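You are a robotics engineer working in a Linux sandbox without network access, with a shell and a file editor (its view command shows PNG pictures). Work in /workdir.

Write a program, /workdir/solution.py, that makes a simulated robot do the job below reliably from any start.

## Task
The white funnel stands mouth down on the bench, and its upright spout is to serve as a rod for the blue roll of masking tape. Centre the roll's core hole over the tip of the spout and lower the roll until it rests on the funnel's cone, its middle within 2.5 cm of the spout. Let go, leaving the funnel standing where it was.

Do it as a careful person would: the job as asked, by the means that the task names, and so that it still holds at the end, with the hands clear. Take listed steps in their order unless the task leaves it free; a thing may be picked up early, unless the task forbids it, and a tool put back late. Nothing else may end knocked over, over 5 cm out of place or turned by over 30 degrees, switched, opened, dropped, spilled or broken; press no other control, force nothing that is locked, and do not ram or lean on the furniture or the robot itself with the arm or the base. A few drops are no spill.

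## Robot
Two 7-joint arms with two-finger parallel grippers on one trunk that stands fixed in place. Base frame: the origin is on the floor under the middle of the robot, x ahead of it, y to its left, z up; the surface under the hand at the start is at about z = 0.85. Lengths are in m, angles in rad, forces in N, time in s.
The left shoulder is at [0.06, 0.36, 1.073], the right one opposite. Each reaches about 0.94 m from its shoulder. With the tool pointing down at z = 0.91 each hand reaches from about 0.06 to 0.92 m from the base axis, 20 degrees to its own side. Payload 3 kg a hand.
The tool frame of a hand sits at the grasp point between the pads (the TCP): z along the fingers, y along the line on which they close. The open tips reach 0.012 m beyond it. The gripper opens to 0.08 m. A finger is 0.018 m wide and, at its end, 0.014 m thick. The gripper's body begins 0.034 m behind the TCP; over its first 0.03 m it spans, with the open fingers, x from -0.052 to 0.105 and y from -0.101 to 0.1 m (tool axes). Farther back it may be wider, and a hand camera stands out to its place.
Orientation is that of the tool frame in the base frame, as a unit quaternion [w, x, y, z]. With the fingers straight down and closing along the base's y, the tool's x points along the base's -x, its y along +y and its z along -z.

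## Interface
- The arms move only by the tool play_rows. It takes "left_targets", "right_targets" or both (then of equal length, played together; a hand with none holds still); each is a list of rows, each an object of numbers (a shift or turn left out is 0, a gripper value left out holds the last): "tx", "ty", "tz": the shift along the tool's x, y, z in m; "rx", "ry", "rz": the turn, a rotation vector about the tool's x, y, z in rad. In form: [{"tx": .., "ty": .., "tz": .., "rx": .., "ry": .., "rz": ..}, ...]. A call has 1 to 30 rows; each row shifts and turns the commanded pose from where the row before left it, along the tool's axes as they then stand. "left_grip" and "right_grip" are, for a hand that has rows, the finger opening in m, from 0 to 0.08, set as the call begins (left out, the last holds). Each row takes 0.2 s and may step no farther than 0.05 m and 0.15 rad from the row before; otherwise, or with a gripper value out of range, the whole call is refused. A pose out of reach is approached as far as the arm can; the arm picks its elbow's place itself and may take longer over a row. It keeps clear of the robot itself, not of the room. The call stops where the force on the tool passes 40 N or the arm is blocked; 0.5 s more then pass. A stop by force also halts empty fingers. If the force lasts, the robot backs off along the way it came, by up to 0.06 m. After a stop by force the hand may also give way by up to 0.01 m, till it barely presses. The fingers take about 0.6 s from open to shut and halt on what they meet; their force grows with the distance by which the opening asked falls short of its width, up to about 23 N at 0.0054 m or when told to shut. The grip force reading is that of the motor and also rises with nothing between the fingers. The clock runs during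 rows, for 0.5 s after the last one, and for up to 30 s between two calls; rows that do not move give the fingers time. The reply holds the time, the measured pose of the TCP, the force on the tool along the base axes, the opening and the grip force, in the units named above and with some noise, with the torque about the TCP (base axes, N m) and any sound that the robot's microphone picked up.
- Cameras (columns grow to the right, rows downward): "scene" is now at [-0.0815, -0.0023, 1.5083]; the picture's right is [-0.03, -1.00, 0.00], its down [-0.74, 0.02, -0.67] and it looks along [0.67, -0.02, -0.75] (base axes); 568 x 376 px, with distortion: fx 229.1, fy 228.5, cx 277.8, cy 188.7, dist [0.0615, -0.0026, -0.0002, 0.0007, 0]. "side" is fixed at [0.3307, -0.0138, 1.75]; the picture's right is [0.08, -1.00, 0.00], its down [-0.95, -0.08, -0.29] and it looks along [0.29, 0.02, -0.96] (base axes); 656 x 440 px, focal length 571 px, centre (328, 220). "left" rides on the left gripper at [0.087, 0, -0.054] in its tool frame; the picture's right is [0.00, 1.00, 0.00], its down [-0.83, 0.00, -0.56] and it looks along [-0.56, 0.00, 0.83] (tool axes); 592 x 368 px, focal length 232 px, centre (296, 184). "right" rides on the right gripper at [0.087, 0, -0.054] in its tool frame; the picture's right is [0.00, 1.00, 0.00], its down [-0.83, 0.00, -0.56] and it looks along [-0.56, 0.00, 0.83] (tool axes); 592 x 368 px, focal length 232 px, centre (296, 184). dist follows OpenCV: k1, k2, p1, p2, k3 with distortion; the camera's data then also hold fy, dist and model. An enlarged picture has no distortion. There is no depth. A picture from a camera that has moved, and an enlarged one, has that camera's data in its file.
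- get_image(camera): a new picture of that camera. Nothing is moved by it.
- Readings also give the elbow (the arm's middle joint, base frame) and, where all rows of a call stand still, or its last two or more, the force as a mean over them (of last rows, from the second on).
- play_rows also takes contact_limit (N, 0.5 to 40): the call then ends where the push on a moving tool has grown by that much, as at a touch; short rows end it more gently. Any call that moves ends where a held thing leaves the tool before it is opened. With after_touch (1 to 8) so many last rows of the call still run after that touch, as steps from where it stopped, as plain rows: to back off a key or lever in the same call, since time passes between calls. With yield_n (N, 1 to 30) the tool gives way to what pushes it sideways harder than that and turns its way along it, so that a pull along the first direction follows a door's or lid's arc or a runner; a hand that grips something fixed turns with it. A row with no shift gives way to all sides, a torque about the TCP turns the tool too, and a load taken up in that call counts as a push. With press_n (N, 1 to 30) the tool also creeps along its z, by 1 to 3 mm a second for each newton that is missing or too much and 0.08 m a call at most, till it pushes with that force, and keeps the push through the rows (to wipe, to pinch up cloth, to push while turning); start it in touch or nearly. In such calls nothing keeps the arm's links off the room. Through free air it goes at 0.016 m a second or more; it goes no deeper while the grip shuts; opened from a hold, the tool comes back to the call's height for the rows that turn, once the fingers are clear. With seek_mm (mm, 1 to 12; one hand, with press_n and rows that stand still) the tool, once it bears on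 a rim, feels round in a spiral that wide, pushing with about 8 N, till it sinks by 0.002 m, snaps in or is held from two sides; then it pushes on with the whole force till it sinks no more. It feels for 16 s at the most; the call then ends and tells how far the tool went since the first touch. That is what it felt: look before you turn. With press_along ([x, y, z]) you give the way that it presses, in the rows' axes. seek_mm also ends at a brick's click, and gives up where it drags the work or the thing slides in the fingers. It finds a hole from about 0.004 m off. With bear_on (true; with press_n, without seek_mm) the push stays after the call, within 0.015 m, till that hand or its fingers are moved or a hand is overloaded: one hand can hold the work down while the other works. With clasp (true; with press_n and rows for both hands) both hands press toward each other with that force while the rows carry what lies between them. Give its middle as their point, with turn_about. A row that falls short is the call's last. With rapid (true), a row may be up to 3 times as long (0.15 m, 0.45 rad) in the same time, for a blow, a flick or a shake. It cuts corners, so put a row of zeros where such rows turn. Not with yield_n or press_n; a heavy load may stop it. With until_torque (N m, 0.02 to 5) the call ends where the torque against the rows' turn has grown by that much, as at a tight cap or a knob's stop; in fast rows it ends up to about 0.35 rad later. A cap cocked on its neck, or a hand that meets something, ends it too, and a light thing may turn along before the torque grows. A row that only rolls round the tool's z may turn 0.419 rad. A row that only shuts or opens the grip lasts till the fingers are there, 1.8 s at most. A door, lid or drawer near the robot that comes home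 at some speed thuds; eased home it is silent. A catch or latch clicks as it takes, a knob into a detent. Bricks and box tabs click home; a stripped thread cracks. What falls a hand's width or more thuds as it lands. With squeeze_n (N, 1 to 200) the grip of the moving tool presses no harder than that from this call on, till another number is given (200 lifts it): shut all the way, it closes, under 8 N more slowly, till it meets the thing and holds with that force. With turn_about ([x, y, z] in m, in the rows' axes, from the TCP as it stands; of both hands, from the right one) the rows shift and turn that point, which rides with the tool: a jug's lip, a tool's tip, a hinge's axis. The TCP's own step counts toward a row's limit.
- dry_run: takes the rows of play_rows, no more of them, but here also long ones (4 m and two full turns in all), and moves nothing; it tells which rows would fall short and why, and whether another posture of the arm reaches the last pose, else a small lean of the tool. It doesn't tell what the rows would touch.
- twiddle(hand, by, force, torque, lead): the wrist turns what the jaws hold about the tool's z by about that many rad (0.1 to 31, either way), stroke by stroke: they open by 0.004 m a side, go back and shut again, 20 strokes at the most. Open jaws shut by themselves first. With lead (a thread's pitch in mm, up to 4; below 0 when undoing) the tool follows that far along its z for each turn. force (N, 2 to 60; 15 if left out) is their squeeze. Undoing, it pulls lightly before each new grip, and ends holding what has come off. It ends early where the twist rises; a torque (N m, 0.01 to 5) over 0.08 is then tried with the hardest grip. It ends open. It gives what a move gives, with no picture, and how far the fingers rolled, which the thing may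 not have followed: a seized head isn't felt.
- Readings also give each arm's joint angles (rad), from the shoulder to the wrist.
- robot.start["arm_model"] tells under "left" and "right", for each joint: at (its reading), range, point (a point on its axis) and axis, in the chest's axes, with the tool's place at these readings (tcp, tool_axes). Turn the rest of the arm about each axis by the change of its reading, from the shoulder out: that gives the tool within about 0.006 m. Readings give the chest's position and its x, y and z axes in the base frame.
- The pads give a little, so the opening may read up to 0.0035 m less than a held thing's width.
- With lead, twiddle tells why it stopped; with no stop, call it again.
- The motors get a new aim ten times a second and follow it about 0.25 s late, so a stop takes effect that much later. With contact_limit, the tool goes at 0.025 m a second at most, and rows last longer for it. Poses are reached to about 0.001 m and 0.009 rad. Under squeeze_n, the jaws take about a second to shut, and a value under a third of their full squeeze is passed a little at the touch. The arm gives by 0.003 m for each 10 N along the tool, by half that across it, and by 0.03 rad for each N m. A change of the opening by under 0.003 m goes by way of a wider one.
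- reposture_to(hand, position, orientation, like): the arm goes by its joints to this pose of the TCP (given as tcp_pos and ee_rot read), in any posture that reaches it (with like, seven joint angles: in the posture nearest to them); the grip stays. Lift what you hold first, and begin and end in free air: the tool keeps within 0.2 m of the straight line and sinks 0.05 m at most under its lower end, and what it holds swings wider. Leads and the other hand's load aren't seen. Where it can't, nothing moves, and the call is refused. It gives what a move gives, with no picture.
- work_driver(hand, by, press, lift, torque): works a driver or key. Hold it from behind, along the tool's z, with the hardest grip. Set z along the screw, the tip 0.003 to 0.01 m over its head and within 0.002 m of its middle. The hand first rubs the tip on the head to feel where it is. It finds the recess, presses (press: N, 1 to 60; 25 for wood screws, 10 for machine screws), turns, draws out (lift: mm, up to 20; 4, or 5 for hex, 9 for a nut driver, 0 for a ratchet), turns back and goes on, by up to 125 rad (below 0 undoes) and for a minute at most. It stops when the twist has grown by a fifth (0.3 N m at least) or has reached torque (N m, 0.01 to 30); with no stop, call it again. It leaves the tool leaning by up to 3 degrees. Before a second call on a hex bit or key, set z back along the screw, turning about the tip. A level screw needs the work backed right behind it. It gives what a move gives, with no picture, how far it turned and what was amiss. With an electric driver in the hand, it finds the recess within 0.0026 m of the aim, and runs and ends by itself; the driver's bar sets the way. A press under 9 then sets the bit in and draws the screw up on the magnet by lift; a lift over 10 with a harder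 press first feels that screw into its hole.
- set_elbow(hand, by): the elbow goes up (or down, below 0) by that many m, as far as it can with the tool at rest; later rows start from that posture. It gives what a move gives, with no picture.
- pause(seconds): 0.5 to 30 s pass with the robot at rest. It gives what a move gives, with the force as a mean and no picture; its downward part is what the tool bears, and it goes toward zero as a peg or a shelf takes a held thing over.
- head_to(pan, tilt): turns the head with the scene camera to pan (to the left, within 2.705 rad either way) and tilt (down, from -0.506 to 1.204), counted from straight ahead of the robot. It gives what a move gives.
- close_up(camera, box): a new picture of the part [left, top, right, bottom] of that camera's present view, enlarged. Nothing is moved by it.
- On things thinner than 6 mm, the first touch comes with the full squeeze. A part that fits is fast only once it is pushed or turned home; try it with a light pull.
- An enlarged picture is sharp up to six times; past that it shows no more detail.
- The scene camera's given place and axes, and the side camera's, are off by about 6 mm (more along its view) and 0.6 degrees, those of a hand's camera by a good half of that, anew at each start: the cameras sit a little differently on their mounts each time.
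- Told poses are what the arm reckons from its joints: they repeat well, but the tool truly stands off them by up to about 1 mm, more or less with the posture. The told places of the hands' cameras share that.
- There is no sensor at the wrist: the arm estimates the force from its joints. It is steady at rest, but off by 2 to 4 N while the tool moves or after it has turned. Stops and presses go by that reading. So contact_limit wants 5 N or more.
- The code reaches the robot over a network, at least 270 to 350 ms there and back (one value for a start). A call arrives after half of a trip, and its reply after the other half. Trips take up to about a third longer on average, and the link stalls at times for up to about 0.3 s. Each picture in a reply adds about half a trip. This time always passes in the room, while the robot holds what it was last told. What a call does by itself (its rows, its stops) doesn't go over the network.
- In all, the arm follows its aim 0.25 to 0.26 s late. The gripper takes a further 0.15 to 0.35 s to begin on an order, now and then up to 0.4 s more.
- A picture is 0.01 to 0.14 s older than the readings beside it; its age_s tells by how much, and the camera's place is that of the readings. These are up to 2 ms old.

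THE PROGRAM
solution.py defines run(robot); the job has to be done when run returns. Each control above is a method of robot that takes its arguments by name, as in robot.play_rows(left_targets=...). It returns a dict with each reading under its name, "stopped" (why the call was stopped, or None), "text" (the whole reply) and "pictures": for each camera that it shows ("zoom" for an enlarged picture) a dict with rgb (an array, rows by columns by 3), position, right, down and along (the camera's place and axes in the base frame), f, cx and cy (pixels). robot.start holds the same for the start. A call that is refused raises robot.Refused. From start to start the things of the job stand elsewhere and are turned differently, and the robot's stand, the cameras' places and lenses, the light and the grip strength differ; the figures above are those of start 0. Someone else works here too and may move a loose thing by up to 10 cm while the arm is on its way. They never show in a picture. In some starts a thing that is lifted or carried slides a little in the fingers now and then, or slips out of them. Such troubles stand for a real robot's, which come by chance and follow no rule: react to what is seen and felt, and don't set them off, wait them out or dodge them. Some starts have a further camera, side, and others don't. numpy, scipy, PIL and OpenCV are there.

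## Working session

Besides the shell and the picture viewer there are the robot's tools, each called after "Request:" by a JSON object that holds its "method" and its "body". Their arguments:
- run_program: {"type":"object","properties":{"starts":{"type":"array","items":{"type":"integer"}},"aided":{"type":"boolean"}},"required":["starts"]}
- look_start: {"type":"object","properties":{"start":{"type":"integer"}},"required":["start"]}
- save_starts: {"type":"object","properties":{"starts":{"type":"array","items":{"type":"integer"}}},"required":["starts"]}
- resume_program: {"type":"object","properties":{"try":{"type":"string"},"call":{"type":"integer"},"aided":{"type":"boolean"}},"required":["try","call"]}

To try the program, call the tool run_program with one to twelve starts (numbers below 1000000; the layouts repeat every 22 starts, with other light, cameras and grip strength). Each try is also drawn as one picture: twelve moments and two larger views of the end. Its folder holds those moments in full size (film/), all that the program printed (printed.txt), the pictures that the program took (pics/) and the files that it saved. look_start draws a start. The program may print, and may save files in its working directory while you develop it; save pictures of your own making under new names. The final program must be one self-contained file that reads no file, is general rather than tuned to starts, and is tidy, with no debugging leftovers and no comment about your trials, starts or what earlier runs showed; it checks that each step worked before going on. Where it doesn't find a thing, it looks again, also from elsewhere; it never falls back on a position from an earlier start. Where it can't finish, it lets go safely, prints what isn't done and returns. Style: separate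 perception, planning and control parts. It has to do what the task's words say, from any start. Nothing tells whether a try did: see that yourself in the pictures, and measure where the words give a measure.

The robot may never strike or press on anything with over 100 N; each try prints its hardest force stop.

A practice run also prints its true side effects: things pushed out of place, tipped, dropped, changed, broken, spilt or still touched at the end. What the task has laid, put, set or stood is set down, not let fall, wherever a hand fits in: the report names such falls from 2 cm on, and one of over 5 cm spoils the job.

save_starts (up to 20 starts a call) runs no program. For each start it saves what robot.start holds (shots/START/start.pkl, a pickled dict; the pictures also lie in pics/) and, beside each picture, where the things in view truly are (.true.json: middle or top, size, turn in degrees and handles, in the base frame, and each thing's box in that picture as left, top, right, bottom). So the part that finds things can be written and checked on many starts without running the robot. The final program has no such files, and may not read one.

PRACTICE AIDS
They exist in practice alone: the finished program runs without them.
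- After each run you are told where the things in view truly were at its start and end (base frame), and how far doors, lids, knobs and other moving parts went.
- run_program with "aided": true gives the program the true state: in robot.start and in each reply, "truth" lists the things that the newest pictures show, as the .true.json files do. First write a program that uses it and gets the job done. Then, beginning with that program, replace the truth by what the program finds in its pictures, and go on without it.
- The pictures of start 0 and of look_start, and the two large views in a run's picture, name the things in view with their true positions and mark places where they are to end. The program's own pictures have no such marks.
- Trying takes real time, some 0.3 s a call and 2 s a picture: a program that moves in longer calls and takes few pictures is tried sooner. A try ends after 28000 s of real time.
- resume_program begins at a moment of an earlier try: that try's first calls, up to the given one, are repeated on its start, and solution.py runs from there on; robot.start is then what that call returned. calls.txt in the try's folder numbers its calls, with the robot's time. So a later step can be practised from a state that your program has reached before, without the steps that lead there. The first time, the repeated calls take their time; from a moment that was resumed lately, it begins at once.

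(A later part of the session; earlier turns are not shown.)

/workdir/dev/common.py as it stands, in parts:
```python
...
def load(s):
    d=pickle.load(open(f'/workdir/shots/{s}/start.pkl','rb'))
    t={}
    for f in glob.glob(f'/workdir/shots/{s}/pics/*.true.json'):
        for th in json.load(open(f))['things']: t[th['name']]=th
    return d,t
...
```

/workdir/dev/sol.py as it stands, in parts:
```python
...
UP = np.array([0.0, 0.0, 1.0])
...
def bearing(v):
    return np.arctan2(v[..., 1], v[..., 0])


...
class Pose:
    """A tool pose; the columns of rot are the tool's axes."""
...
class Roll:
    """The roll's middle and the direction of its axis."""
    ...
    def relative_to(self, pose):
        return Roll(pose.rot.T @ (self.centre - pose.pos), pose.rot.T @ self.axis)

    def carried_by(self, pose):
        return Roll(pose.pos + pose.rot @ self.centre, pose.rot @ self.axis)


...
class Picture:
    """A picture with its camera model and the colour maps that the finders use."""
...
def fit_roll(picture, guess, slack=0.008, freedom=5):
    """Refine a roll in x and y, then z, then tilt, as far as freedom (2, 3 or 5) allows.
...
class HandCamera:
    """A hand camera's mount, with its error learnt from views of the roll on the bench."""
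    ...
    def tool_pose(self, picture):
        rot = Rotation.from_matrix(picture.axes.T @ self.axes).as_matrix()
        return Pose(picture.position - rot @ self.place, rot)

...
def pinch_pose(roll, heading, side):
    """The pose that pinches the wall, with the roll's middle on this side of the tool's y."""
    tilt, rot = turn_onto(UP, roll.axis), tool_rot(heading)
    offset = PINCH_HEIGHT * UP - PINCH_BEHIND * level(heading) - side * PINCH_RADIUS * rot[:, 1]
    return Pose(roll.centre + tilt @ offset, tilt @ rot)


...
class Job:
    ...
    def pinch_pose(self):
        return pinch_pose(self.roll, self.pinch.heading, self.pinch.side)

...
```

Request:
{"method": "run_program", "body": {"starts": [100,101,102,103,104,105,106,107,108,109,110,111]}}

```text
start 100: the program ran to its end; ended at 95 s after 60 calls; force stops 0; side effects: none; picture: runs/016_start100/film.png
truly, at the start (base frame, m): masking tape middle [0.56, 0.092, 0.862], turned 25.0 degrees; funnel middle [0.533, -0.263, 0.912], turned 60.0 degrees; sanding block middle [0.795, 0.025, 0.865], turned -18.0 degrees; cured resin cover middle [0.78, 0.17, 0.858], turned -101.0 degrees
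truly, at the end (base frame, m): masking tape middle [0.529, -0.277, 0.895], turned -2.0 degrees; funnel middle [0.534, -0.268, 0.912], turned 58.0 degrees
truly, parts that move: top drawer unit drawer slides from 0 (shut) to 375 (open) mm: 0 at the start, 0 to 0 on the way, 0 at the end; second drawer unit drawer slides from 0 (shut) to 375 (open) mm: 0 at the start, 0 to 0 on the way, 0 at the end
Setback: stopped in row 9 (left hand): the held thing left the tool; the commanded pose is now the measured one.
Done: the roll rests on the cone, 1 mm from the spout.

start 101: the program ran to its end; ended at 67 s after 38 calls; force stops 0; side effects: none; picture: runs/016_start101/film.png
truly, at the start (base frame, m): masking tape middle [0.704, 0.095, 0.862], turned -112.0 degrees; funnel middle [0.681, -0.414, 0.912], turned -107.0 degrees
truly, at the end (base frame, m): masking tape middle [0.689, -0.402, 0.895], turned -167.0 degrees; funnel middle [0.687, -0.411, 0.912], turned -107.0 degrees; support scrap middle [0.975, -0.257, 0.865], turned -75.0 degrees; support scrap middle [0.975, -0.203, 0.865], turned -90.0 degrees; scrap tub middle [1.0, -0.23, 0.88], turned -90.0 degrees; microfibre cloth middle [0.952, -0.482, 0.853], its own corners [[0.832, -0.359, 0.853], [0.827, -0.593, 0.854], [1.064, -0.6, 0.853], [1.069, -0.366, 0.853]], 100% lying open; support scrap middle [1.025, -0.257, 0.865], turned -45.0 degrees; support scrap middle [1.025, -0.203, 0.865], turned -60.0 degrees; sanding block middle [0.895, 0.025, 0.865], turned -18.0 degrees
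truly, parts that move: top drawer unit drawer slides from 0 (shut) to 375 (open) mm: 0 at the start, 0 to 0 on the way, 0 at the end; second drawer unit drawer slides from 0 (shut) to 375 (open) mm: 0 at the start, 0 to 0 on the way, 0 at the end
Done: the roll rests on the cone, 2 mm from the spout.

start 102: the program ran to its end; ended at 69 s after 38 calls; force stops 0; side effects: none; picture: runs/016_start102/film.png
truly, at the start (base frame, m): masking tape middle [0.698, 0.163, 0.862], turned -20.0 degrees; funnel middle [0.77, -0.268, 0.912], turned -73.0 degrees
truly, at the end (base frame, m): masking tape middle [0.769, -0.258, 0.895], turned -70.0 degrees; funnel middle [0.775, -0.266, 0.912], turned -71.0 degrees; support scrap middle [0.925, -0.203, 0.865], turned -90.0 degrees; sanding block middle [0.845, 0.025, 0.865], turned -18.0 degrees; support scrap middle [0.925, -0.257, 0.865], turned -75.0 degrees; scrap tub middle [0.95, -0.23, 0.88], turned -90.0 degrees; support scrap middle [0.975, -0.203, 0.865], turned -60.0 degrees; sponge middle [0.97, -0.07, 0.866]; support scrap middle [0.975, -0.257, 0.865], turned -45.0 degrees; cured resin cover middle [0.83, 0.17, 0.858], turned -101.0 degrees; microfibre cloth middle [0.902, -0.482, 0.853], its own corners [[0.782, -0.359, 0.853], [0.777, -0.593, 0.854], [1.014, -0.6, 0.853], [1.019, -0.366, 0.853]], 100% lying open
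truly, parts that move: top drawer unit drawer slides from 0 (shut) to 375 (open) mm: 0 at the start, 0 to 0 on the way, 0 at the end; second drawer unit drawer slides from 0 (shut) to 375 (open) mm: 0 at the start, 0 to 0 on the way, 0 at the end
Done: the roll rests on the cone, 3 mm from the spout.

start 103: the program ran to its end; ended at 127 s after 80 calls; force stops 0; side effects: none; picture: runs/016_start103/film.png
truly, at the start (base frame, m): masking tape middle [0.723, -0.013, 0.862], turned -50.0 degrees; funnel middle [0.7, -0.186, 0.912], turned 6.0 degrees
truly, at the end (base frame, m): masking tape middle [0.688, -0.188, 0.896], turned -77.0 degrees; funnel middle [0.698, -0.188, 0.912], turned 6.0 degrees; sanding block middle [0.895, 0.075, 0.865], turned -18.0 degrees; support scrap middle [0.975, -0.153, 0.865], turned -90.0 degrees; support scrap middle [0.975, -0.207, 0.865], turned -75.0 degrees; scrap tub middle [1.0, -0.18, 0.88], turned -90.0 degrees
truly, parts that move: top drawer unit drawer slides from 0 (shut) to 375 (open) mm: 0 at the start, 0 to 0 on the way, 0 at the end; second drawer unit drawer slides from 0 (shut) to 375 (open) mm: 0 at the start, 0 to 0 on the way, 0 at the end
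Setback: stopped in row 9 (right hand): the held thing left the tool; the commanded pose is now the measured one.
Setback: stopped in row 9 (right hand): the held thing left the tool; the commanded pose is now the measured one.
Done: the roll rests on the cone, 0 mm from the spout.

start 104: the program ran to its end; ended at 195 s after 123 calls; force stops 0; side effects: none; picture: runs/016_start104/film.png
truly, at the start (base frame, m): masking tape middle [0.697, 0.009, 0.862], turned -5.0 degrees; funnel middle [0.636, -0.381, 0.912], turned 163.0 degrees; cured resin cover middle [0.88, 0.17, 0.858], turned -101.0 degrees; sanding block middle [0.895, 0.025, 0.865], turned -18.0 degrees; resin bracket middle [0.895, 0.34, 0.87], turned -114.0 degrees
truly, at the end (base frame, m): masking tape middle [0.645, -0.384, 0.895], turned -47.0 degrees; funnel middle [0.636, -0.381, 0.912], turned 163.0 degrees; scrap tub middle [1.0, -0.23, 0.88], turned -90.0 degrees
truly, parts that move: top drawer unit drawer slides from 0 (shut) to 375 (open) mm: 0 at the start, 0 to 0 on the way, 0 at the end; second drawer unit drawer slides from 0 (shut) to 375 (open) mm: 0 at the start, 0 to 0 on the way, 0 at the end
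Setback: stopped in row 9 (right hand): the held thing left the tool; the commanded pose is now the measured one.
Setback: stopped in row 10 (right hand): the held thing left the tool; the commanded pose is now the measured one.
Setback: stopped in row 16 (right hand): the held thing left the tool; the commanded pose is now the measured one.
Setback: stopped in row 9 (right hand): the held thing left the tool; the commanded pose is now the measured one.
Done: the roll rests on the cone, 0 mm from the spout.

start 105: the program ran to its end; ended at 70 s after 38 calls; force stops 0; side effects: none; picture: runs/016_start105/film.png
truly, at the start (base frame, m): masking tape middle [0.561, 0.325, 0.862], turned 178.0 degrees; funnel middle [0.551, -0.214, 0.912], turned -83.0 degrees
truly, at the end (base frame, m): masking tape middle [0.55, -0.204, 0.895], turned 97.0 degrees; funnel middle [0.551, -0.213, 0.912], turned -83.0 degrees
truly, parts that move: top drawer unit drawer slides from 0 (shut) to 375 (open) mm: 0 at the start, 0 to 0 on the way, 0 at the end; second drawer unit drawer slides from 0 (shut) to 375 (open) mm: 0 at the start, 0 to 0 on the way, 0 at the end
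Done: the roll rests on the cone, 2 mm from the spout.

start 106: the program ran to its end; ended at 65 s after 38 calls; force stops 0; side effects: none; picture: runs/016_start106/film.png
truly, at the start (base frame, m): masking tape middle [0.686, 0.139, 0.862], turned -139.0 degrees; funnel middle [0.748, -0.071, 0.912], turned -29.0 degrees; support scrap middle [0.925, -0.207, 0.865], turned -75.0 degrees; support scrap middle [0.925, -0.153, 0.865], turned -90.0 degrees; scrap tub middle [0.95, -0.18, 0.88], turned -90.0 degrees; cured resin cover middle [0.83, 0.22, 0.858], turned -101.0 degrees; support scrap middle [0.975, -0.207, 0.865], turned -45.0 degrees; support scrap middle [0.975, -0.153, 0.865], turned -60.0 degrees; microfibre cloth middle [0.902, -0.432, 0.853], its own corners [[0.782, -0.309, 0.853], [0.777, -0.543, 0.854], [1.014, -0.55, 0.853], [1.019, -0.316, 0.853]], 100% lying open
truly, at the end (base frame, m): masking tape middle [0.74, -0.069, 0.895], turned -149.0 degrees; funnel middle [0.75, -0.076, 0.912], turned -29.0 degrees; sanding block middle [0.845, 0.075, 0.865], turned -18.0 degrees; support scrap middle [0.925, -0.153, 0.865], turned -90.0 degrees; support scrap middle [0.925, -0.207, 0.865], turned -75.0 degrees; scrap tub middle [0.95, -0.18, 0.88], turned -90.0 degrees; sponge middle [0.97, -0.02, 0.866]; support scrap middle [0.975, -0.153, 0.865], turned -60.0 degrees; support scrap middle [0.975, -0.207, 0.865], turned -45.0 degrees; cured resin cover middle [0.83, 0.22, 0.858], turned -101.0 degrees
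truly, parts that move: top drawer unit drawer slides from 0 (shut) to 375 (open) mm: 0 at the start, 0 to 0 on the way, 0 at the end; second drawer unit drawer slides from 0 (shut) to 375 (open) mm: 0 at the start, 0 to 0 on the way, 0 at the end
Done: the roll rests on the cone, 2 mm from the spout.

start 107: the program ran to its end; ended at 66 s after 38 calls; force stops 0; side effects: none; picture: runs/016_start107/film.png
truly, at the start (base frame, m): masking tape middle [0.644, -0.015, 0.862], turned -155.0 degrees; funnel middle [0.677, -0.185, 0.912], turned 159.0 degrees
truly, at the end (base frame, m): masking tape middle [0.684, -0.19, 0.895], turned -172.0 degrees; funnel middle [0.674, -0.188, 0.912], turned 159.0 degrees; sanding block middle [0.895, 0.075, 0.865], turned -18.0 degrees; support scrap middle [0.975, -0.153, 0.865], turned -90.0 degrees; support scrap middle [0.975, -0.207, 0.865], turned -75.0 degrees; scrap tub middle [1.0, -0.18, 0.88], turned -90.0 degrees
truly, parts that move: top drawer unit drawer slides from 0 (shut) to 375 (open) mm: 0 at the start, 0 to 0 on the way, 0 at the end; second drawer unit drawer slides from 0 (shut) to 375 (open) mm: 0 at the start, 0 to 0 on the way, 0 at the end
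Done: the roll rests on the cone, 1 mm from the spout.

start 108: the program ran to its end; ended at 68 s after 38 calls; force stops 0; side effects: none; picture: runs/016_start108/film.png
truly, at the start (base frame, m): masking tape middle [0.703, 0.078, 0.862], turned 179.0 degrees; funnel middle [0.69, -0.207, 0.912], turned 69.0 degrees; cured resin cover middle [0.83, 0.22, 0.858], turned -101.0 degrees; sanding block middle [0.845, 0.075, 0.865], turned -18.0 degrees; resin bracket middle [0.845, 0.39, 0.87], turned -114.0 degrees
truly, at the end (base frame, m): masking tape middle [0.687, -0.215, 0.895], turned 158.0 degrees; funnel middle [0.693, -0.204, 0.912], turned 68.0 degrees; sanding block middle [0.845, 0.075, 0.865], turned -18.0 degrees; scrap tub middle [0.95, -0.18, 0.88], turned -90.0 degrees; support scrap middle [0.975, -0.153, 0.865], turned -60.0 degrees; sponge middle [0.97, -0.02, 0.866]; support scrap middle [0.975, -0.207, 0.865], turned -45.0 degrees; cured resin cover middle [0.83, 0.22, 0.858], turned -101.0 degrees
truly, parts that move: top drawer unit drawer slides from 0 (shut) to 375 (open) mm: 0 at the start, 0 to 0 on the way, 0 at the end; second drawer unit drawer slides from 0 (shut) to 375 (open) mm: 0 at the start, 0 to 0 on the way, 0 at the end
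Done: the roll rests on the cone, 3 mm from the spout.

start 109: the program ran to its end; ended at 68 s after 38 calls; force stops 0; side effects: none; picture: runs/016_start109/film.png
truly, at the start (base frame, m): masking tape middle [0.612, 0.436, 0.862], turned -68.0 degrees; funnel middle [0.65, 0.003, 0.912], turned -165.0 degrees
truly, at the end (base frame, m): masking tape middle [0.659, 0.006, 0.897], turned -123.0 degrees; funnel middle [0.648, 0.006, 0.912], turned -166.0 degrees; sanding block middle [0.895, 0.125, 0.865], turned -18.0 degrees
truly, parts that move: top drawer unit drawer slides from 0 (shut) to 375 (open) mm: 0 at the start, 0 to 0 on the way, 0 at the end; second drawer unit drawer slides from 0 (shut) to 375 (open) mm: 0 at the start, 0 to 0 on the way, 0 at the end
Done: the roll rests on the cone, 3 mm from the spout.

start 110: the program ran to its end; ended at 69 s after 38 calls; force stops 0; side effects: none; picture: runs/016_start110/film.png
truly, at the start (base frame, m): masking tape middle [0.567, 0.114, 0.862], turned -123.0 degrees; funnel middle [0.697, -0.101, 0.912], turned 8.0 degrees; cured resin cover middle [0.78, 0.27, 0.858], turned -101.0 degrees; sanding block middle [0.795, 0.125, 0.865], turned -18.0 degrees; resin bracket middle [0.795, 0.44, 0.87], turned -114.0 degrees
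truly, at the end (base frame, m): masking tape middle [0.687, -0.105, 0.897], turned -160.0 degrees; funnel middle [0.697, -0.105, 0.912], turned 8.0 degrees; sanding block middle [0.795, 0.125, 0.865], turned -18.0 degrees; support scrap middle [0.875, -0.103, 0.865], turned -90.0 degrees; scrap tub middle [0.9, -0.13, 0.88], turned -90.0 degrees; sponge middle [0.92, 0.03, 0.866]; support scrap middle [0.925, -0.103, 0.865], turned -60.0 degrees; cured resin cover middle [0.78, 0.27, 0.858], turned -101.0 degrees; support scrap middle [0.925, -0.157, 0.865], turned -45.0 degrees
truly, parts that move: top drawer unit drawer slides from 0 (shut) to 375 (open) mm: 0 at the start, 0 to 0 on the way, 0 at the end; second drawer unit drawer slides from 0 (shut) to 375 (open) mm: 0 at the start, 0 to 0 on the way, 0 at the end
Done: the roll rests on the cone, 1 mm from the spout.

start 111: the program ran to its end; ended at 65 s after 38 calls; force stops 0; side effects: none; picture: runs/016_start111/film.png
truly, at the start (base frame, m): masking tape middle [0.632, 0.137, 0.862], turned 128.0 degrees; funnel middle [0.849, -0.167, 0.912], turned -78.0 degrees
truly, at the end (base frame, m): masking tape middle [0.843, -0.16, 0.897], turned 113.0 degrees; funnel middle [0.848, -0.168, 0.912], turned -77.0 degrees; sanding block middle [0.895, 0.075, 0.865], turned -18.0 degrees; support scrap middle [0.975, -0.153, 0.865], turned -90.0 degrees; support scrap middle [0.975, -0.207, 0.865], turned -75.0 degrees; scrap tub middle [1.0, -0.18, 0.88], turned -90.0 degrees; sponge middle [1.02, -0.02, 0.866]; support scrap middle [1.025, -0.153, 0.865], turned -60.0 degrees; support scrap middle [1.025, -0.207, 0.865], turned -45.0 degrees; cured resin cover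 middle [0.88, 0.22, 0.858], turned -101.0 degrees; microfibre cloth middle [0.952, -0.432, 0.853], its own corners [[0.832, -0.309, 0.853], [0.827, -0.543, 0.854], [1.064, -0.55, 0.853], [1.069, -0.316, 0.853]], 100% lying open; glue stick cap middle [1.17, -0.01, 0.933], turned -90.0 degrees
truly, parts that move: top drawer unit drawer slides from 0 (shut) to 375 (open) mm: 0 at the start, 0 to 0 on the way, 0 at the end; second drawer unit drawer slides from 0 (shut) to 375 (open) mm: 0 at the start, 0 to 0 on the way, 0 at the end
Done: the roll rests on the cone, 3 mm from the spout.
```

```bash
cd /workdir/runs && cut -c1-220 016_start104/calls.txt | head -130; ls 016_start104 016_start104/film
```

```text
1 0.3 s get_image
2 0.8 s get_image
3 1.4 s get_image
4 1.9 s get_image
5 7.4 s play_rows
6 10.6 s play_rows
7 10.9 s get_image
8 15.5 s play_rows
9 15.8 s get_image
10 16.4 s get_image
11 16.9 s get_image
12 17.4 s get_image
13 18.0 s get_image
14 23.2 s play_rows
15 23.5 s get_image
16 25.1 s play_rows
17 27.7 s play_rows
18 28.0 s get_image
19 30.3 s play_rows
20 33.2 s play_rows
21 35.8 s play_rows
22 38.2 s play_rows
23 38.5 s get_image
24 39.1 s get_image
25 39.6 s get_image
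26 40.2 s get_image
27 43.6 s play_rows
28 45.6 s play_rows
29 46.0 s get_image
30 46.5 s get_image
31 47.0 s get_image
32 47.6 s get_image
33 48.1 s get_image
34 53.4 s play_rows
35 53.7 s get_image
36 55.2 s play_rows
37 57.9 s play_rows
38 58.2 s get_image
39 60.5 s play_rows
40 63.1 s play_rows
41 63.5 s get_image
42 66.4 s play_rows
43 68.0 s play_rows
44 70.3 s play_rows
45 70.7 s get_image
46 71.2 s get_image
47 71.7 s get_image
48 72.3 s get_image
49 76.0 s play_rows
50 78.1 s play_rows
51 78.5 s get_image
52 79.0 s get_image
53 79.5 s get_image
54 80.1 s get_image
55 80.6 s get_image
56 86.0 s play_rows
57 86.3 s get_image
58 87.9 s play_rows
59 90.5 s play_rows
60 90.9 s get_image
61 93.3 s play_rows
62 96.0 s play_rows
63 96.3 s get_image
64 99.8 s play_rows
65 100.1 s get_image
66 104.3 s play_rows
67 106.7 s play_rows
68 107.0 s get_image
69 107.5 s get_image
70 108.1 s get_image
71 108.6 s get_image
72 112.0 s play_rows
73 114.6 s play_rows
74 115.0 s get_image
75 115.5 s get_image
76 116.1 s get_image
77 116.6 s get_image
78 117.1 s get_image
79 122.4 s play_rows
80 122.9 s get_image
81 124.5 s play_rows
82 127.1 s play_rows
83 127.5 s get_image
84 129.8 s play_rows
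85 132.8 s play_rows
86 135.5 s play_rows
87 137.7 s play_rows
88 138.0 s get_image
89 138.5 s get_image
90 139.1 s get_image
91 139.6 s get_image
92 142.9 s play_rows
93 144.9 s play_rows
94 145.2 s get_image
95 145.8 s get_image
96 146.3 s get_image
97 146.8 s get_image
98 147.4 s get_image
99 152.6 s play_rows
100 152.9 s get_image
101 154.5 s play_rows
102 157.2 s play_rows
103 157.5 s get_image
104 160.0 s play_rows
105 162.7 s play_rows
106 163.0 s get_image
107 166.4 s play_rows
108 166.8 s get_image
109 169.4 s play_rows
110 169.7 s get_image
111 171.8 s play_rows
112 175.6 s play_rows
113 176.0 s get_image
114 178.3 s play_rows
115 178.7 s get_image
116 183.1 s play_rows
117 184.2 s play_rows
118 186.0 s play_rows
119 187.8 s play_rows
120 190.3 s play_rows
121 192.4 s play_rows
122 194.4 s play_rows
123 194.8 s get_image
016_start104:
calls.txt
film
film.png
pics
printed.txt
solution.py

016_start104/film:
00_0s.png
01_15s.png
02_30s.png
03_46s.png
04_60s.png
05_78s.png
06_93s.png
07_108s.png
08_123s.png
09_139s.png
10_166s.png
11_195s.png
```

View /workdir/runs/016_start104/film.png

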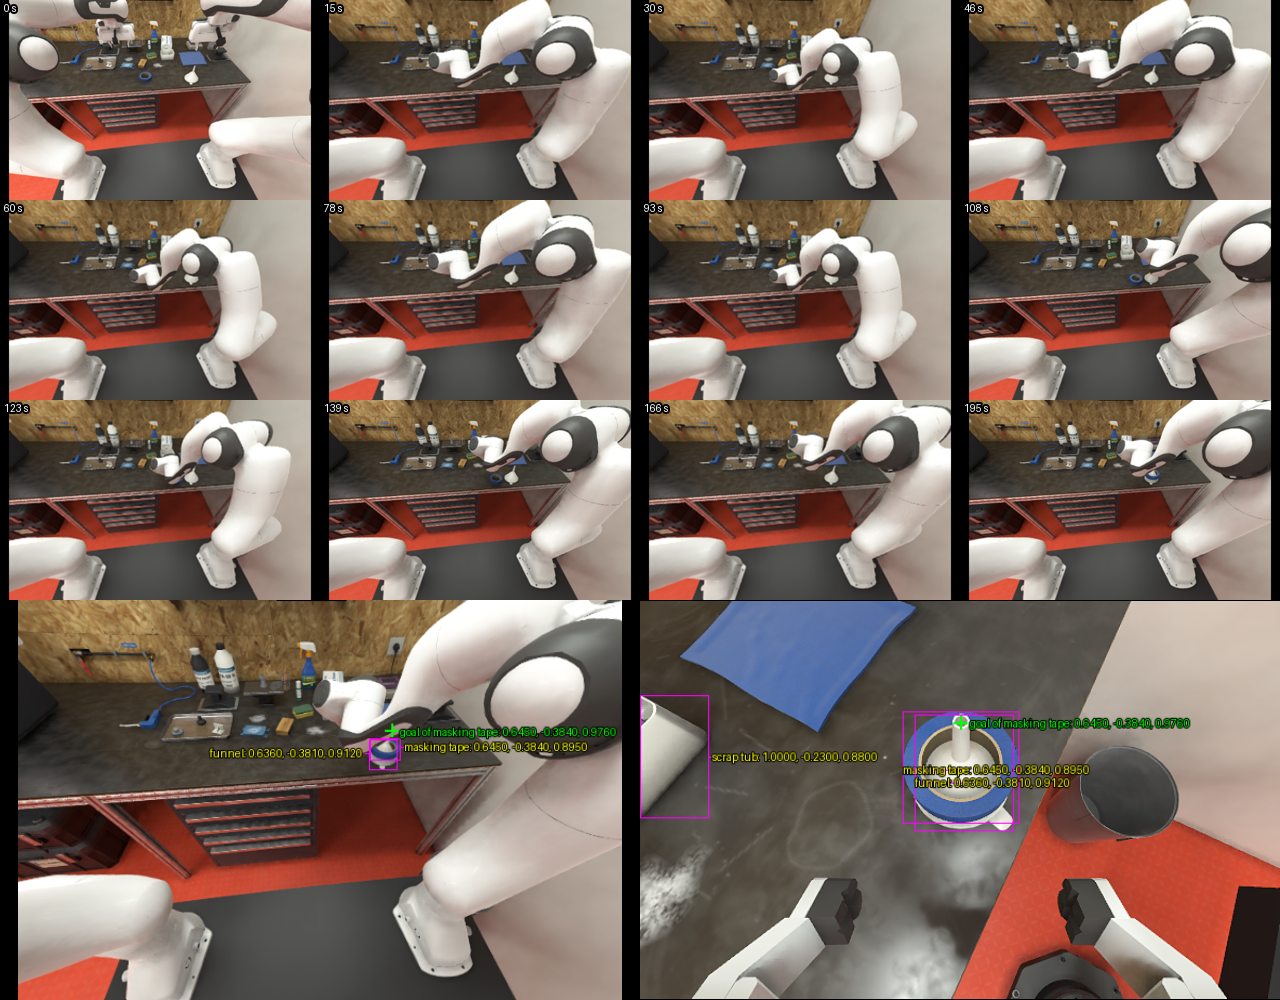

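```bash
cd /workdir/runs && for s in 100 103; do echo == $s; cut -c1-200 016_start$s/calls.txt | sed -n 12,50p; done; grep -l "left the tool" */printed.txt | xargs grep -H "left the tool" | cut -c1-120
```

```text
== 100
12 15.7 s get_image
13 16.1 s get_image
14 21.3 s play_rows
15 21.6 s get_image
16 23.2 s play_rows
17 25.8 s play_rows
18 26.1 s get_image
19 28.4 s play_rows
20 31.0 s play_rows
21 31.3 s get_image
22 34.1 s play_rows
23 35.8 s play_rows
24 38.0 s play_rows
25 38.3 s get_image
26 38.8 s get_image
27 39.4 s get_image
28 39.9 s get_image
29 43.2 s play_rows
30 45.0 s play_rows
31 45.3 s get_image
32 45.8 s get_image
33 46.4 s get_image
34 46.9 s get_image
35 47.4 s get_image
36 52.3 s play_rows
37 52.6 s get_image
38 54.2 s play_rows
39 56.9 s play_rows
40 57.1 s get_image
41 59.4 s play_rows
42 62.0 s play_rows
43 62.3 s get_image
44 65.7 s play_rows
45 66.0 s get_image
46 69.7 s play_rows
47 70.1 s get_image
48 72.2 s play_rows
49 76.1 s play_rows
50 76.5 s get_image
== 103
12 16.9 s get_image
13 17.5 s get_image
14 22.7 s play_rows
15 23.0 s get_image
16 24.6 s play_rows
17 27.2 s play_rows
18 27.6 s get_image
19 29.9 s play_rows
20 32.9 s play_rows
21 35.5 s play_rows
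22 38.0 s play_rows
23 38.4 s get_image
24 38.9 s get_image
25 39.4 s get_image
26 40.0 s get_image
27 43.4 s play_rows
28 45.3 s play_rows
29 45.6 s get_image
30 46.1 s get_image
31 46.7 s get_image
32 47.2 s get_image
33 47.8 s get_image
34 52.6 s play_rows
35 52.9 s get_image
36 54.8 s play_rows
37 57.4 s play_rows
38 57.7 s get_image
39 60.2 s play_rows
40 62.9 s play_rows
41 63.2 s get_image
42 65.9 s play_rows
43 67.8 s play_rows
44 70.0 s play_rows
45 70.3 s get_image
46 70.8 s get_image
47 71.4 s get_image
48 72.0 s get_image
49 75.3 s play_rows
50 77.4 s play_rows
004_start1/printed.txt:#10 right t=25.4 rows=9 [0.6169, 0.0926, 1.0251] F [-1.1, 1.1, -0.3] o 0.0 21.2 q [ 0.6  0.5  0.3
004_start1/printed.txt:<run_path>.Setback: stopped in row 9 (right hand): the held thing left the tool; the commanded po
004_start21/printed.txt:#10 left t=22.6 rows=9 [0.5675, 0.4517, 1.0219] F [-1.9, 0.1, 1.4] o 0.0 20.8 q [-0.  -0.1  0.  
004_start21/printed.txt:<run_path>.Setback: stopped in row 9 (left hand): the held thing left the tool; the commanded po
004_start5/printed.txt:#10 right t=24.9 rows=9 [0.635, 0.0353, 1.0291] F [0.5, -1.0, 0.6] o 0.0 21.5 q [ 0.6  0.5  0.3  
004_start5/printed.txt:<run_path>.Setback: stopped in row 9 (right hand): the held thing left the tool; the commanded po
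009_start12/printed.txt:Setback: stopped in row 10 (left hand): the held thing left the tool; the commanded pose is now 
009_start12/printed.txt:Setback: stopped in row 9 (left hand): the held thing left the tool; the commanded pose is now t
010_start9/printed.txt:Setback: stopped in row 12 (right hand): the held thing left the tool; the commanded pose is now 
016_start100/printed.txt:Setback: stopped in row 9 (left hand): the held thing left the tool; the commanded pose is now 
016_start103/printed.txt:Setback: stopped in row 9 (right hand): the held thing left the tool; the commanded pose is now
016_start103/printed.txt:Setback: stopped in row 9 (right hand): the held thing left the tool; the commanded pose is now
016_start104/printed.txt:Setback: stopped in row 9 (right hand): the held thing left the tool; the commanded pose is now
016_start104/printed.txt:Setback: stopped in row 10 (right hand): the held thing left the tool; the commanded pose is no
016_start104/printed.txt:Setback: stopped in row 16 (right hand): the held thing left the tool; the commanded pose is no
016_start104/printed.txt:Setback: stopped in row 9 (right hand): the held thing left the tool; the commanded pose is now
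```

```bash
cd /workdir/dev && ls ../runs/016_start104/pics | head -80; cat ../runs/016_start104/pics/$(ls ../runs/016_start104/pics | grep json | head -1); cat p9_debug.py; cat res.py
```

```text
000_left.json
000_left.png
000_right.json
000_right.png
000_scene.json
000_scene.png
000_side.json
000_side.png
001_left.json
001_left.png
002_right.json
002_right.png
003_scene.json
003_scene.png
004_side.json
004_side.png
008_right.json
008_right.png
011_right.json
011_right.png
012_left.json
012_left.png
013_right.json
013_right.png
014_scene.json
014_scene.png
015_side.json
015_side.png
018_right.json
018_right.png
021_right.json
021_right.png
028_left.json
028_left.png
029_right.json
029_right.png
030_scene.json
030_scene.png
031_side.json
031_side.png
035_right.json
035_right.png
036_left.json
036_left.png
037_right.json
037_right.png
038_scene.json
038_scene.png
039_side.json
039_side.png
042_right.json
042_right.png
045_right.json
045_right.png
049_right.json
049_right.png
054_left.json
054_left.png
055_right.json
055_right.png
056_scene.json
056_scene.png
057_side.json
057_side.png
061_right.json
061_right.png
062_left.json
062_left.png
063_right.json
063_right.png
064_scene.json
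064_scene.png
065_side.json
065_side.png
068_right.json
068_right.png
071_right.json
071_right.png
075_right.json
075_right.png
{"position": [0.5763, 0.1477, 1.2047], "right": [-0.0013, 1.0, 0.0004], "down": [0.8263, 0.0009, 0.5633], "along": [0.5633, 0.0011, -0.8263], "f": 232.3, "cx": 296.0, "cy": 184.0, "age_s": 0.038}

_run = run
def _trace(owner, name, show):
    f = owner[name] if isinstance(owner, dict) else getattr(owner, name)
    def g(*a, **k):
        r = f(*a, **k); print('  ' + name, show(r, *a)); return r
    owner.__setitem__(name, g) if isinstance(owner, dict) else setattr(owner, name, g)
_trace(globals(), 'locate_roll', lambda r, *a: r[0] and (r[0].centre, round(np.degrees(r[0].tilt))))
for _n in ('locate_funnel', 'locate_tip', 'plan_pinch'): _trace(globals(), _n, lambda r, *a: r)
_trace(globals(), 'seat_pose', lambda r, *a: r.pos)
_trace(Job, 'sight_roll', lambda r, j, *a: f'{j.roll.centre} {np.degrees(j.roll.tilt):.0f} err {j.hand.camera.error}')
_trace(Job, 'sight_held', lambda r, j: f'{j.held.carried_by(j.hand.pose).centre} in tool {j.held.centre} {j.held.axis}')
class _Spy:
    def __init__(s, r): s._r = r; s.start = r.start; s.Refused = r.Refused; s.log = []; s.n = 0; s.pose = r.start
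    def __getattr__(s, name):
        def call(**kw):
            out = getattr(s._r, name)(**kw); s.n += 1
            tr = ''
            for t in out.get('truth', []):
                if t['name'] == 'masking tape': tr += f" TAPE {t['centre']} tilt {t.get('tilt')}"
                if t['name'] == 'funnel': tr += f" FUNNEL {np.array(t['centre']) - 0.01 * level(np.radians(t['yaw']))} tilt {t.get('tilt')}"
            if name == 'play_rows':
                h = 'left' if 'left_targets' in kw else 'right'; s.pose = out
                print(f"#{s.n} {h} t={out['time']} rows={len(kw[h+'_targets'])}", out[h+'_tcp_pos'], 'F', out[h+'_force'], 'o', out[h+'_opening'], out[h+'_finger_force'], 'q', np.round(out[h+'_joint angles'], 1), tr, (out['stopped'] or '')[:70], [l for l in out['text'].split('\n') if 'sound' in l or 'hear' in l] or '')
            else:
                print(f'#{s.n}', name, kw if name != 'dry_run' else out['text'], tr)
                if 'pictures' in out and 'truth' in out: s.log.append((s.n, out, {k: v for k, v in s.pose.items() if k != 'pictures'}))
            return out
        return call
def run(robot):
    import pickle
    np.set_printoptions(precision=4, suppress=True, linewidth=200)
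    spy = _Spy(robot)
    _faults(spy)
    import sys
    class Tee:
        f = open('debug.txt', 'w'); o = sys.stdout; buf = ''
        def write(s, t):
            s.f.write(t); s.buf += t
            if s.buf.endswith('\n'):
                if s.buf[0] not in '# ': s.o.write(s.buf)
                s.buf = ''; s.f.flush()
        def flush(s): s.o.flush()
    sys.stdout = Tee()
    try: _run(spy)
    finally:
        sys.stdout = Tee.o
        if spy.log: pickle.dump(spy.log, open('log.pkl', 'wb'))
import sys,glob,re,numpy as np
for d in sorted(glob.glob(f'/workdir/runs/{sys.argv[1]}_start*'),key=lambda d:int(d.split('start')[1])):
    L=open(d+'/debug.txt').read().split('\n')
    k=max([i for i,l in enumerate(L) if 'seat_pose' in l] or [0])
    T=[]
    for l in L[k-2:]:
        m=re.search(r'TAPE \[(.*?)\] tilt (\d+) FUNNEL \[(.*?)\] tilt (\d+)',l)
        if m: T.append((np.array(m[1].split(','),float),int(m[2]),np.array(m[3].split(),float),int(m[4]),'stopped' in l))
    if not T: print(d); continue
    print(d.split('/')[-1],'shift',[round(1000*np.linalg.norm((t[2]-T[0][2])[:2])) for t in T],'z',[round(t[0][2]*1000) for t in T[:5]],'tilt',T[-1][1],'off',round(1000*np.linalg.norm((T[-1][0]-T[-1][2])[:2])),'touch',T[1][4], 'setbacks',sum(l.startswith('Setback') for l in L))
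```

```bash
cd /workdir/dev && cat > t_hold.py <<'E'
import sys, glob, json, numpy as np
from PIL import Image
from sol import *
np.set_printoptions(precision=4, suppress=True, linewidth=200)
d, hand = sys.argv[1:3]
place=np.array([0.087,0,-0.054]); 
cam=None
for f in sorted(glob.glob(f'/workdir/runs/{d}/pics/*_{hand}.png')):
    j=json.load(open(f[:-3]+'json')); j['rgb']=np.array(Image.open(f).convert('RGB')); p=Picture(j)
    if cam is None:
        rot=np.diag([-1.,1,-1]); cam=HandCamera(Pose(p.position-rot@place,rot),p)
    t=cam.tool_pose(p)
    best=(0,None)
    h=bearing(t.rot[:,2])
    for side in (1,-1):
        g=Roll(np.zeros(3),UP); held=g.relative_to(pinch_pose(g,h,side)).carried_by(t)
        for sag in (0,.012):
            r,s=fit_roll(p,Roll(held.centre-sag*UP,held.axis)); r,s=fit_roll(p,r,slack=.004)
            if s>best[0]: best=(s,r)
    if best[0]>0.5:
        r=best[1].relative_to(t); print(f.split('/')[-1], 'tcp',t.pos,'held',r.centre,r.axis,round(best[0],2))
E
python3 t_hold.py 016_start104 right; echo; python3 t_hold.py 016_start103 right; echo; python3 t_hold.py 016_start100 left; echo; python3 t_hold.py 016_start101 right
```

```text
018_right.png tcp [ 0.674  -0.0291  0.9082] held [-0.0326 -0.0448  0.0277] [ 0.7673 -0.0018 -0.6413] 0.88
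021_right.png tcp [ 0.6732 -0.0314  0.869 ] held [-0.0024 -0.0469  0.002 ] [ 0.7638  0.0011 -0.6454] 0.91
029_right.png tcp [ 0.6734 -0.0315  1.0346] held [-0.1301 -0.0452  0.1083] [ 0.7526  0.     -0.6585] 0.85
042_right.png tcp [ 0.6702 -0.0303  0.9077] held [-0.031  -0.0457  0.0287] [ 0.7631  0.0023 -0.6463] 0.78
045_right.png tcp [ 0.6714 -0.0328  0.8682] held [-0.0021 -0.0472  0.0017] [ 0.7678 -0.0019 -0.6407] 0.9
049_right.png tcp [ 0.6714 -0.0324  0.9082] held [-0.0021 -0.0462  0.0023] [ 0.7672 -0.0088 -0.6414] 0.88
055_right.png tcp [ 0.6714 -0.0325  1.0341] held [-0.1322 -0.0454  0.1057] [ 0.7556 -0.0065 -0.655 ] 0.87
068_right.png tcp [ 0.6674 -0.0291  0.9081] held [-0.0318 -0.0459  0.0286] [ 0.7629 -0.0017 -0.6465] 0.81
071_right.png tcp [ 0.6685 -0.0303  0.8688] held [-0.0025 -0.0466  0.0024] [ 0.7644 -0.0012 -0.6448] 0.88
075_right.png tcp [ 0.6684 -0.0307  0.9088] held [-0.0025 -0.0463  0.0025] [ 0.7667  0.0013 -0.642 ] 0.9
078_right.png tcp [ 0.669  -0.0308  1.0448] held [-0.0026 -0.0463  0.0025] [ 0.7678 -0.0006 -0.6407] 0.89
095_right.png tcp [ 0.6746 -0.2141  0.9085] held [-0.0324  0.0487  0.0282] [ 0.7635  0.0005 -0.6458] 0.85
099_right.png tcp [ 0.6737 -0.2165  0.8687] held [-0.0027  0.0464  0.0013] [ 0.7638  0.0009 -0.6455] 0.92
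118_right.png tcp [ 0.6741 -0.2144  0.9075] held [-0.0312  0.0475  0.0283] [ 0.7621 -0.0009 -0.6474] 0.81
122_right.png tcp [ 0.6744 -0.216   0.8688] held [-0.0026  0.0468  0.0018] [ 0.767  -0.0033 -0.6417] 0.83
125_right.png tcp [ 0.6745 -0.2162  0.9093] held [-0.0017  0.046   0.0031] [ 0.7688 -0.0007 -0.6395] 0.82
128_right.png tcp [ 0.6755 -0.2158  1.0443] held [-0.0017  0.046   0.0032] [ 0.7675 -0.0014 -0.6411] 0.87
130_right.png tcp [ 0.7054 -0.345   1.0423] held [-0.0016  0.046   0.0032] [ 0.7682  0.0014 -0.6402] 0.85
134_right.png tcp [ 0.6867 -0.3617  0.9571] held [-0.0027  0.0461  0.0036] [ 0.8176  0.0032 -0.5758] 0.87
136_right.png tcp [ 0.6844 -0.3623  0.9392] held [-0.0027  0.0461  0.0036] [ 0.8179  0.0037 -0.5753] 0.91

018_right.png tcp [0.7358 0.0338 0.9094] held [-0.0389  0.0515  0.0399] [ 0.7695 -0.0017 -0.6387] 0.79
021_right.png tcp [0.7354 0.031  0.8684] held [-0.0076  0.0487  0.0134] [ 0.7623 -0.0031 -0.6472] 0.82
042_right.png tcp [0.736  0.0292 0.9082] held [-0.0378  0.0493  0.0393] [ 0.7653  0.0034 -0.6436] 0.82
045_right.png tcp [0.7361 0.0268 0.8683] held [-0.0077  0.0472  0.0126] [ 0.7635 -0.0023 -0.6458] 0.86
050_right.png tcp [0.7361 0.0266 0.9085] held [-0.0067  0.0483  0.014 ] [ 0.765 -0.004 -0.644] 0.87
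069_right.png tcp [0.7309 0.027  0.9084] held [-0.0383  0.0484  0.0394] [ 0.7645  0.0062 -0.6446] 0.77
072_right.png tcp [0.7305 0.027  0.8688] held [-0.0077  0.0483  0.0136] [ 0.7631 -0.0022 -0.6463] 0.86
076_right.png tcp [0.7306 0.0262 0.9091] held [-0.0073  0.0483  0.0142] [ 0.7631 -0.0022 -0.6463] 0.84
079_right.png tcp [0.7299 0.0272 1.0437] held [-0.0074  0.0483  0.0143] [ 0.7632 -0.0041 -0.6462] 0.82
081_right.png tcp [ 0.7343 -0.1309  1.044 ] held [-0.0074  0.0484  0.0143] [ 0.7631 -0.0052 -0.6462] 0.83
085_right.png tcp [ 0.7205 -0.1544  0.9589] held [-0.0074  0.0483  0.0142] [ 0.7629 -0.0032 -0.6465] 0.78
088_right.png tcp [ 0.7198 -0.1549  0.9392] held [-0.0074  0.0483  0.0143] [ 0.764  -0.0038 -0.6452] 0.83

018_left.png tcp [0.535  0.1304 0.909 ] held [-0.0344  0.0473  0.0207] [ 0.7649 -0.0062 -0.6441] 0.85
021_left.png tcp [0.5323 0.1293 0.8683] held [-0.0011  0.0477 -0.0033] [ 0.7665 -0.0058 -0.6422] 0.85
025_left.png tcp [0.533  0.1288 0.9085] held [-0.0013  0.0471 -0.0036] [ 0.7671 -0.0048 -0.6416] 0.78
044_left.png tcp [0.5433 0.1289 0.9096] held [-0.0348  0.0483  0.0205] [ 0.7691 -0.0094 -0.6391] 0.88
047_left.png tcp [0.5415 0.1276 0.869 ] held [-0.0021  0.0475 -0.0035] [ 0.7653 -0.0049 -0.6436] 0.86
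051_left.png tcp [0.5414 0.1276 0.9088] held [-0.002   0.0469 -0.0032] [ 0.7666 -0.0063 -0.6421] 0.82
054_left.png tcp [0.5413 0.127  1.0454] held [-0.0019  0.0468 -0.0032] [ 0.7666 -0.0029 -0.6421] 0.79
056_left.png tcp [ 0.512  -0.1995  1.0388] held [-0.0019  0.0469 -0.0031] [ 0.7661 -0.0037 -0.6427] 0.84
060_left.png tcp [ 0.5172 -0.2293  0.9554] held [-0.0019  0.0469 -0.003 ] [ 0.7661 -0.003  -0.6427] 0.85
063_left.png tcp [ 0.5196 -0.2292  0.9375] held [-0.002   0.0469 -0.003 ] [ 0.7666 -0.0036 -0.6422] 0.86

018_right.png tcp [0.6932 0.051  0.909 ] held [-0.0379 -0.0467  0.0355] [ 0.7646 -0.0054 -0.6445] 0.73
021_right.png tcp [0.6924 0.0508 0.8686] held [-0.0066 -0.047   0.0103] [ 0.7599 -0.0001 -0.65  ] 0.83
025_right.png tcp [0.6924 0.0513 0.9092] held [-0.0076 -0.0468  0.0096] [ 0.759  -0.0083 -0.651 ] 0.89
028_right.png tcp [0.6927 0.0513 1.0448] held [-0.0077 -0.0469  0.0096] [ 0.7591 -0.0082 -0.651 ] 0.85
031_right.png tcp [ 0.6163 -0.4308  1.0427] held [-0.0077 -0.0469  0.0095] [ 0.76   -0.0105 -0.6499] 0.82
035_right.png tcp [ 0.6399 -0.4223  0.9572] held [-0.0078 -0.0469  0.0095] [ 0.7591 -0.0113 -0.6509] 0.84
037_right.png tcp [ 0.6423 -0.4206  0.9388] held [-0.0078 -0.0469  0.0095] [ 0.759  -0.0113 -0.651 ] 0.84
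```

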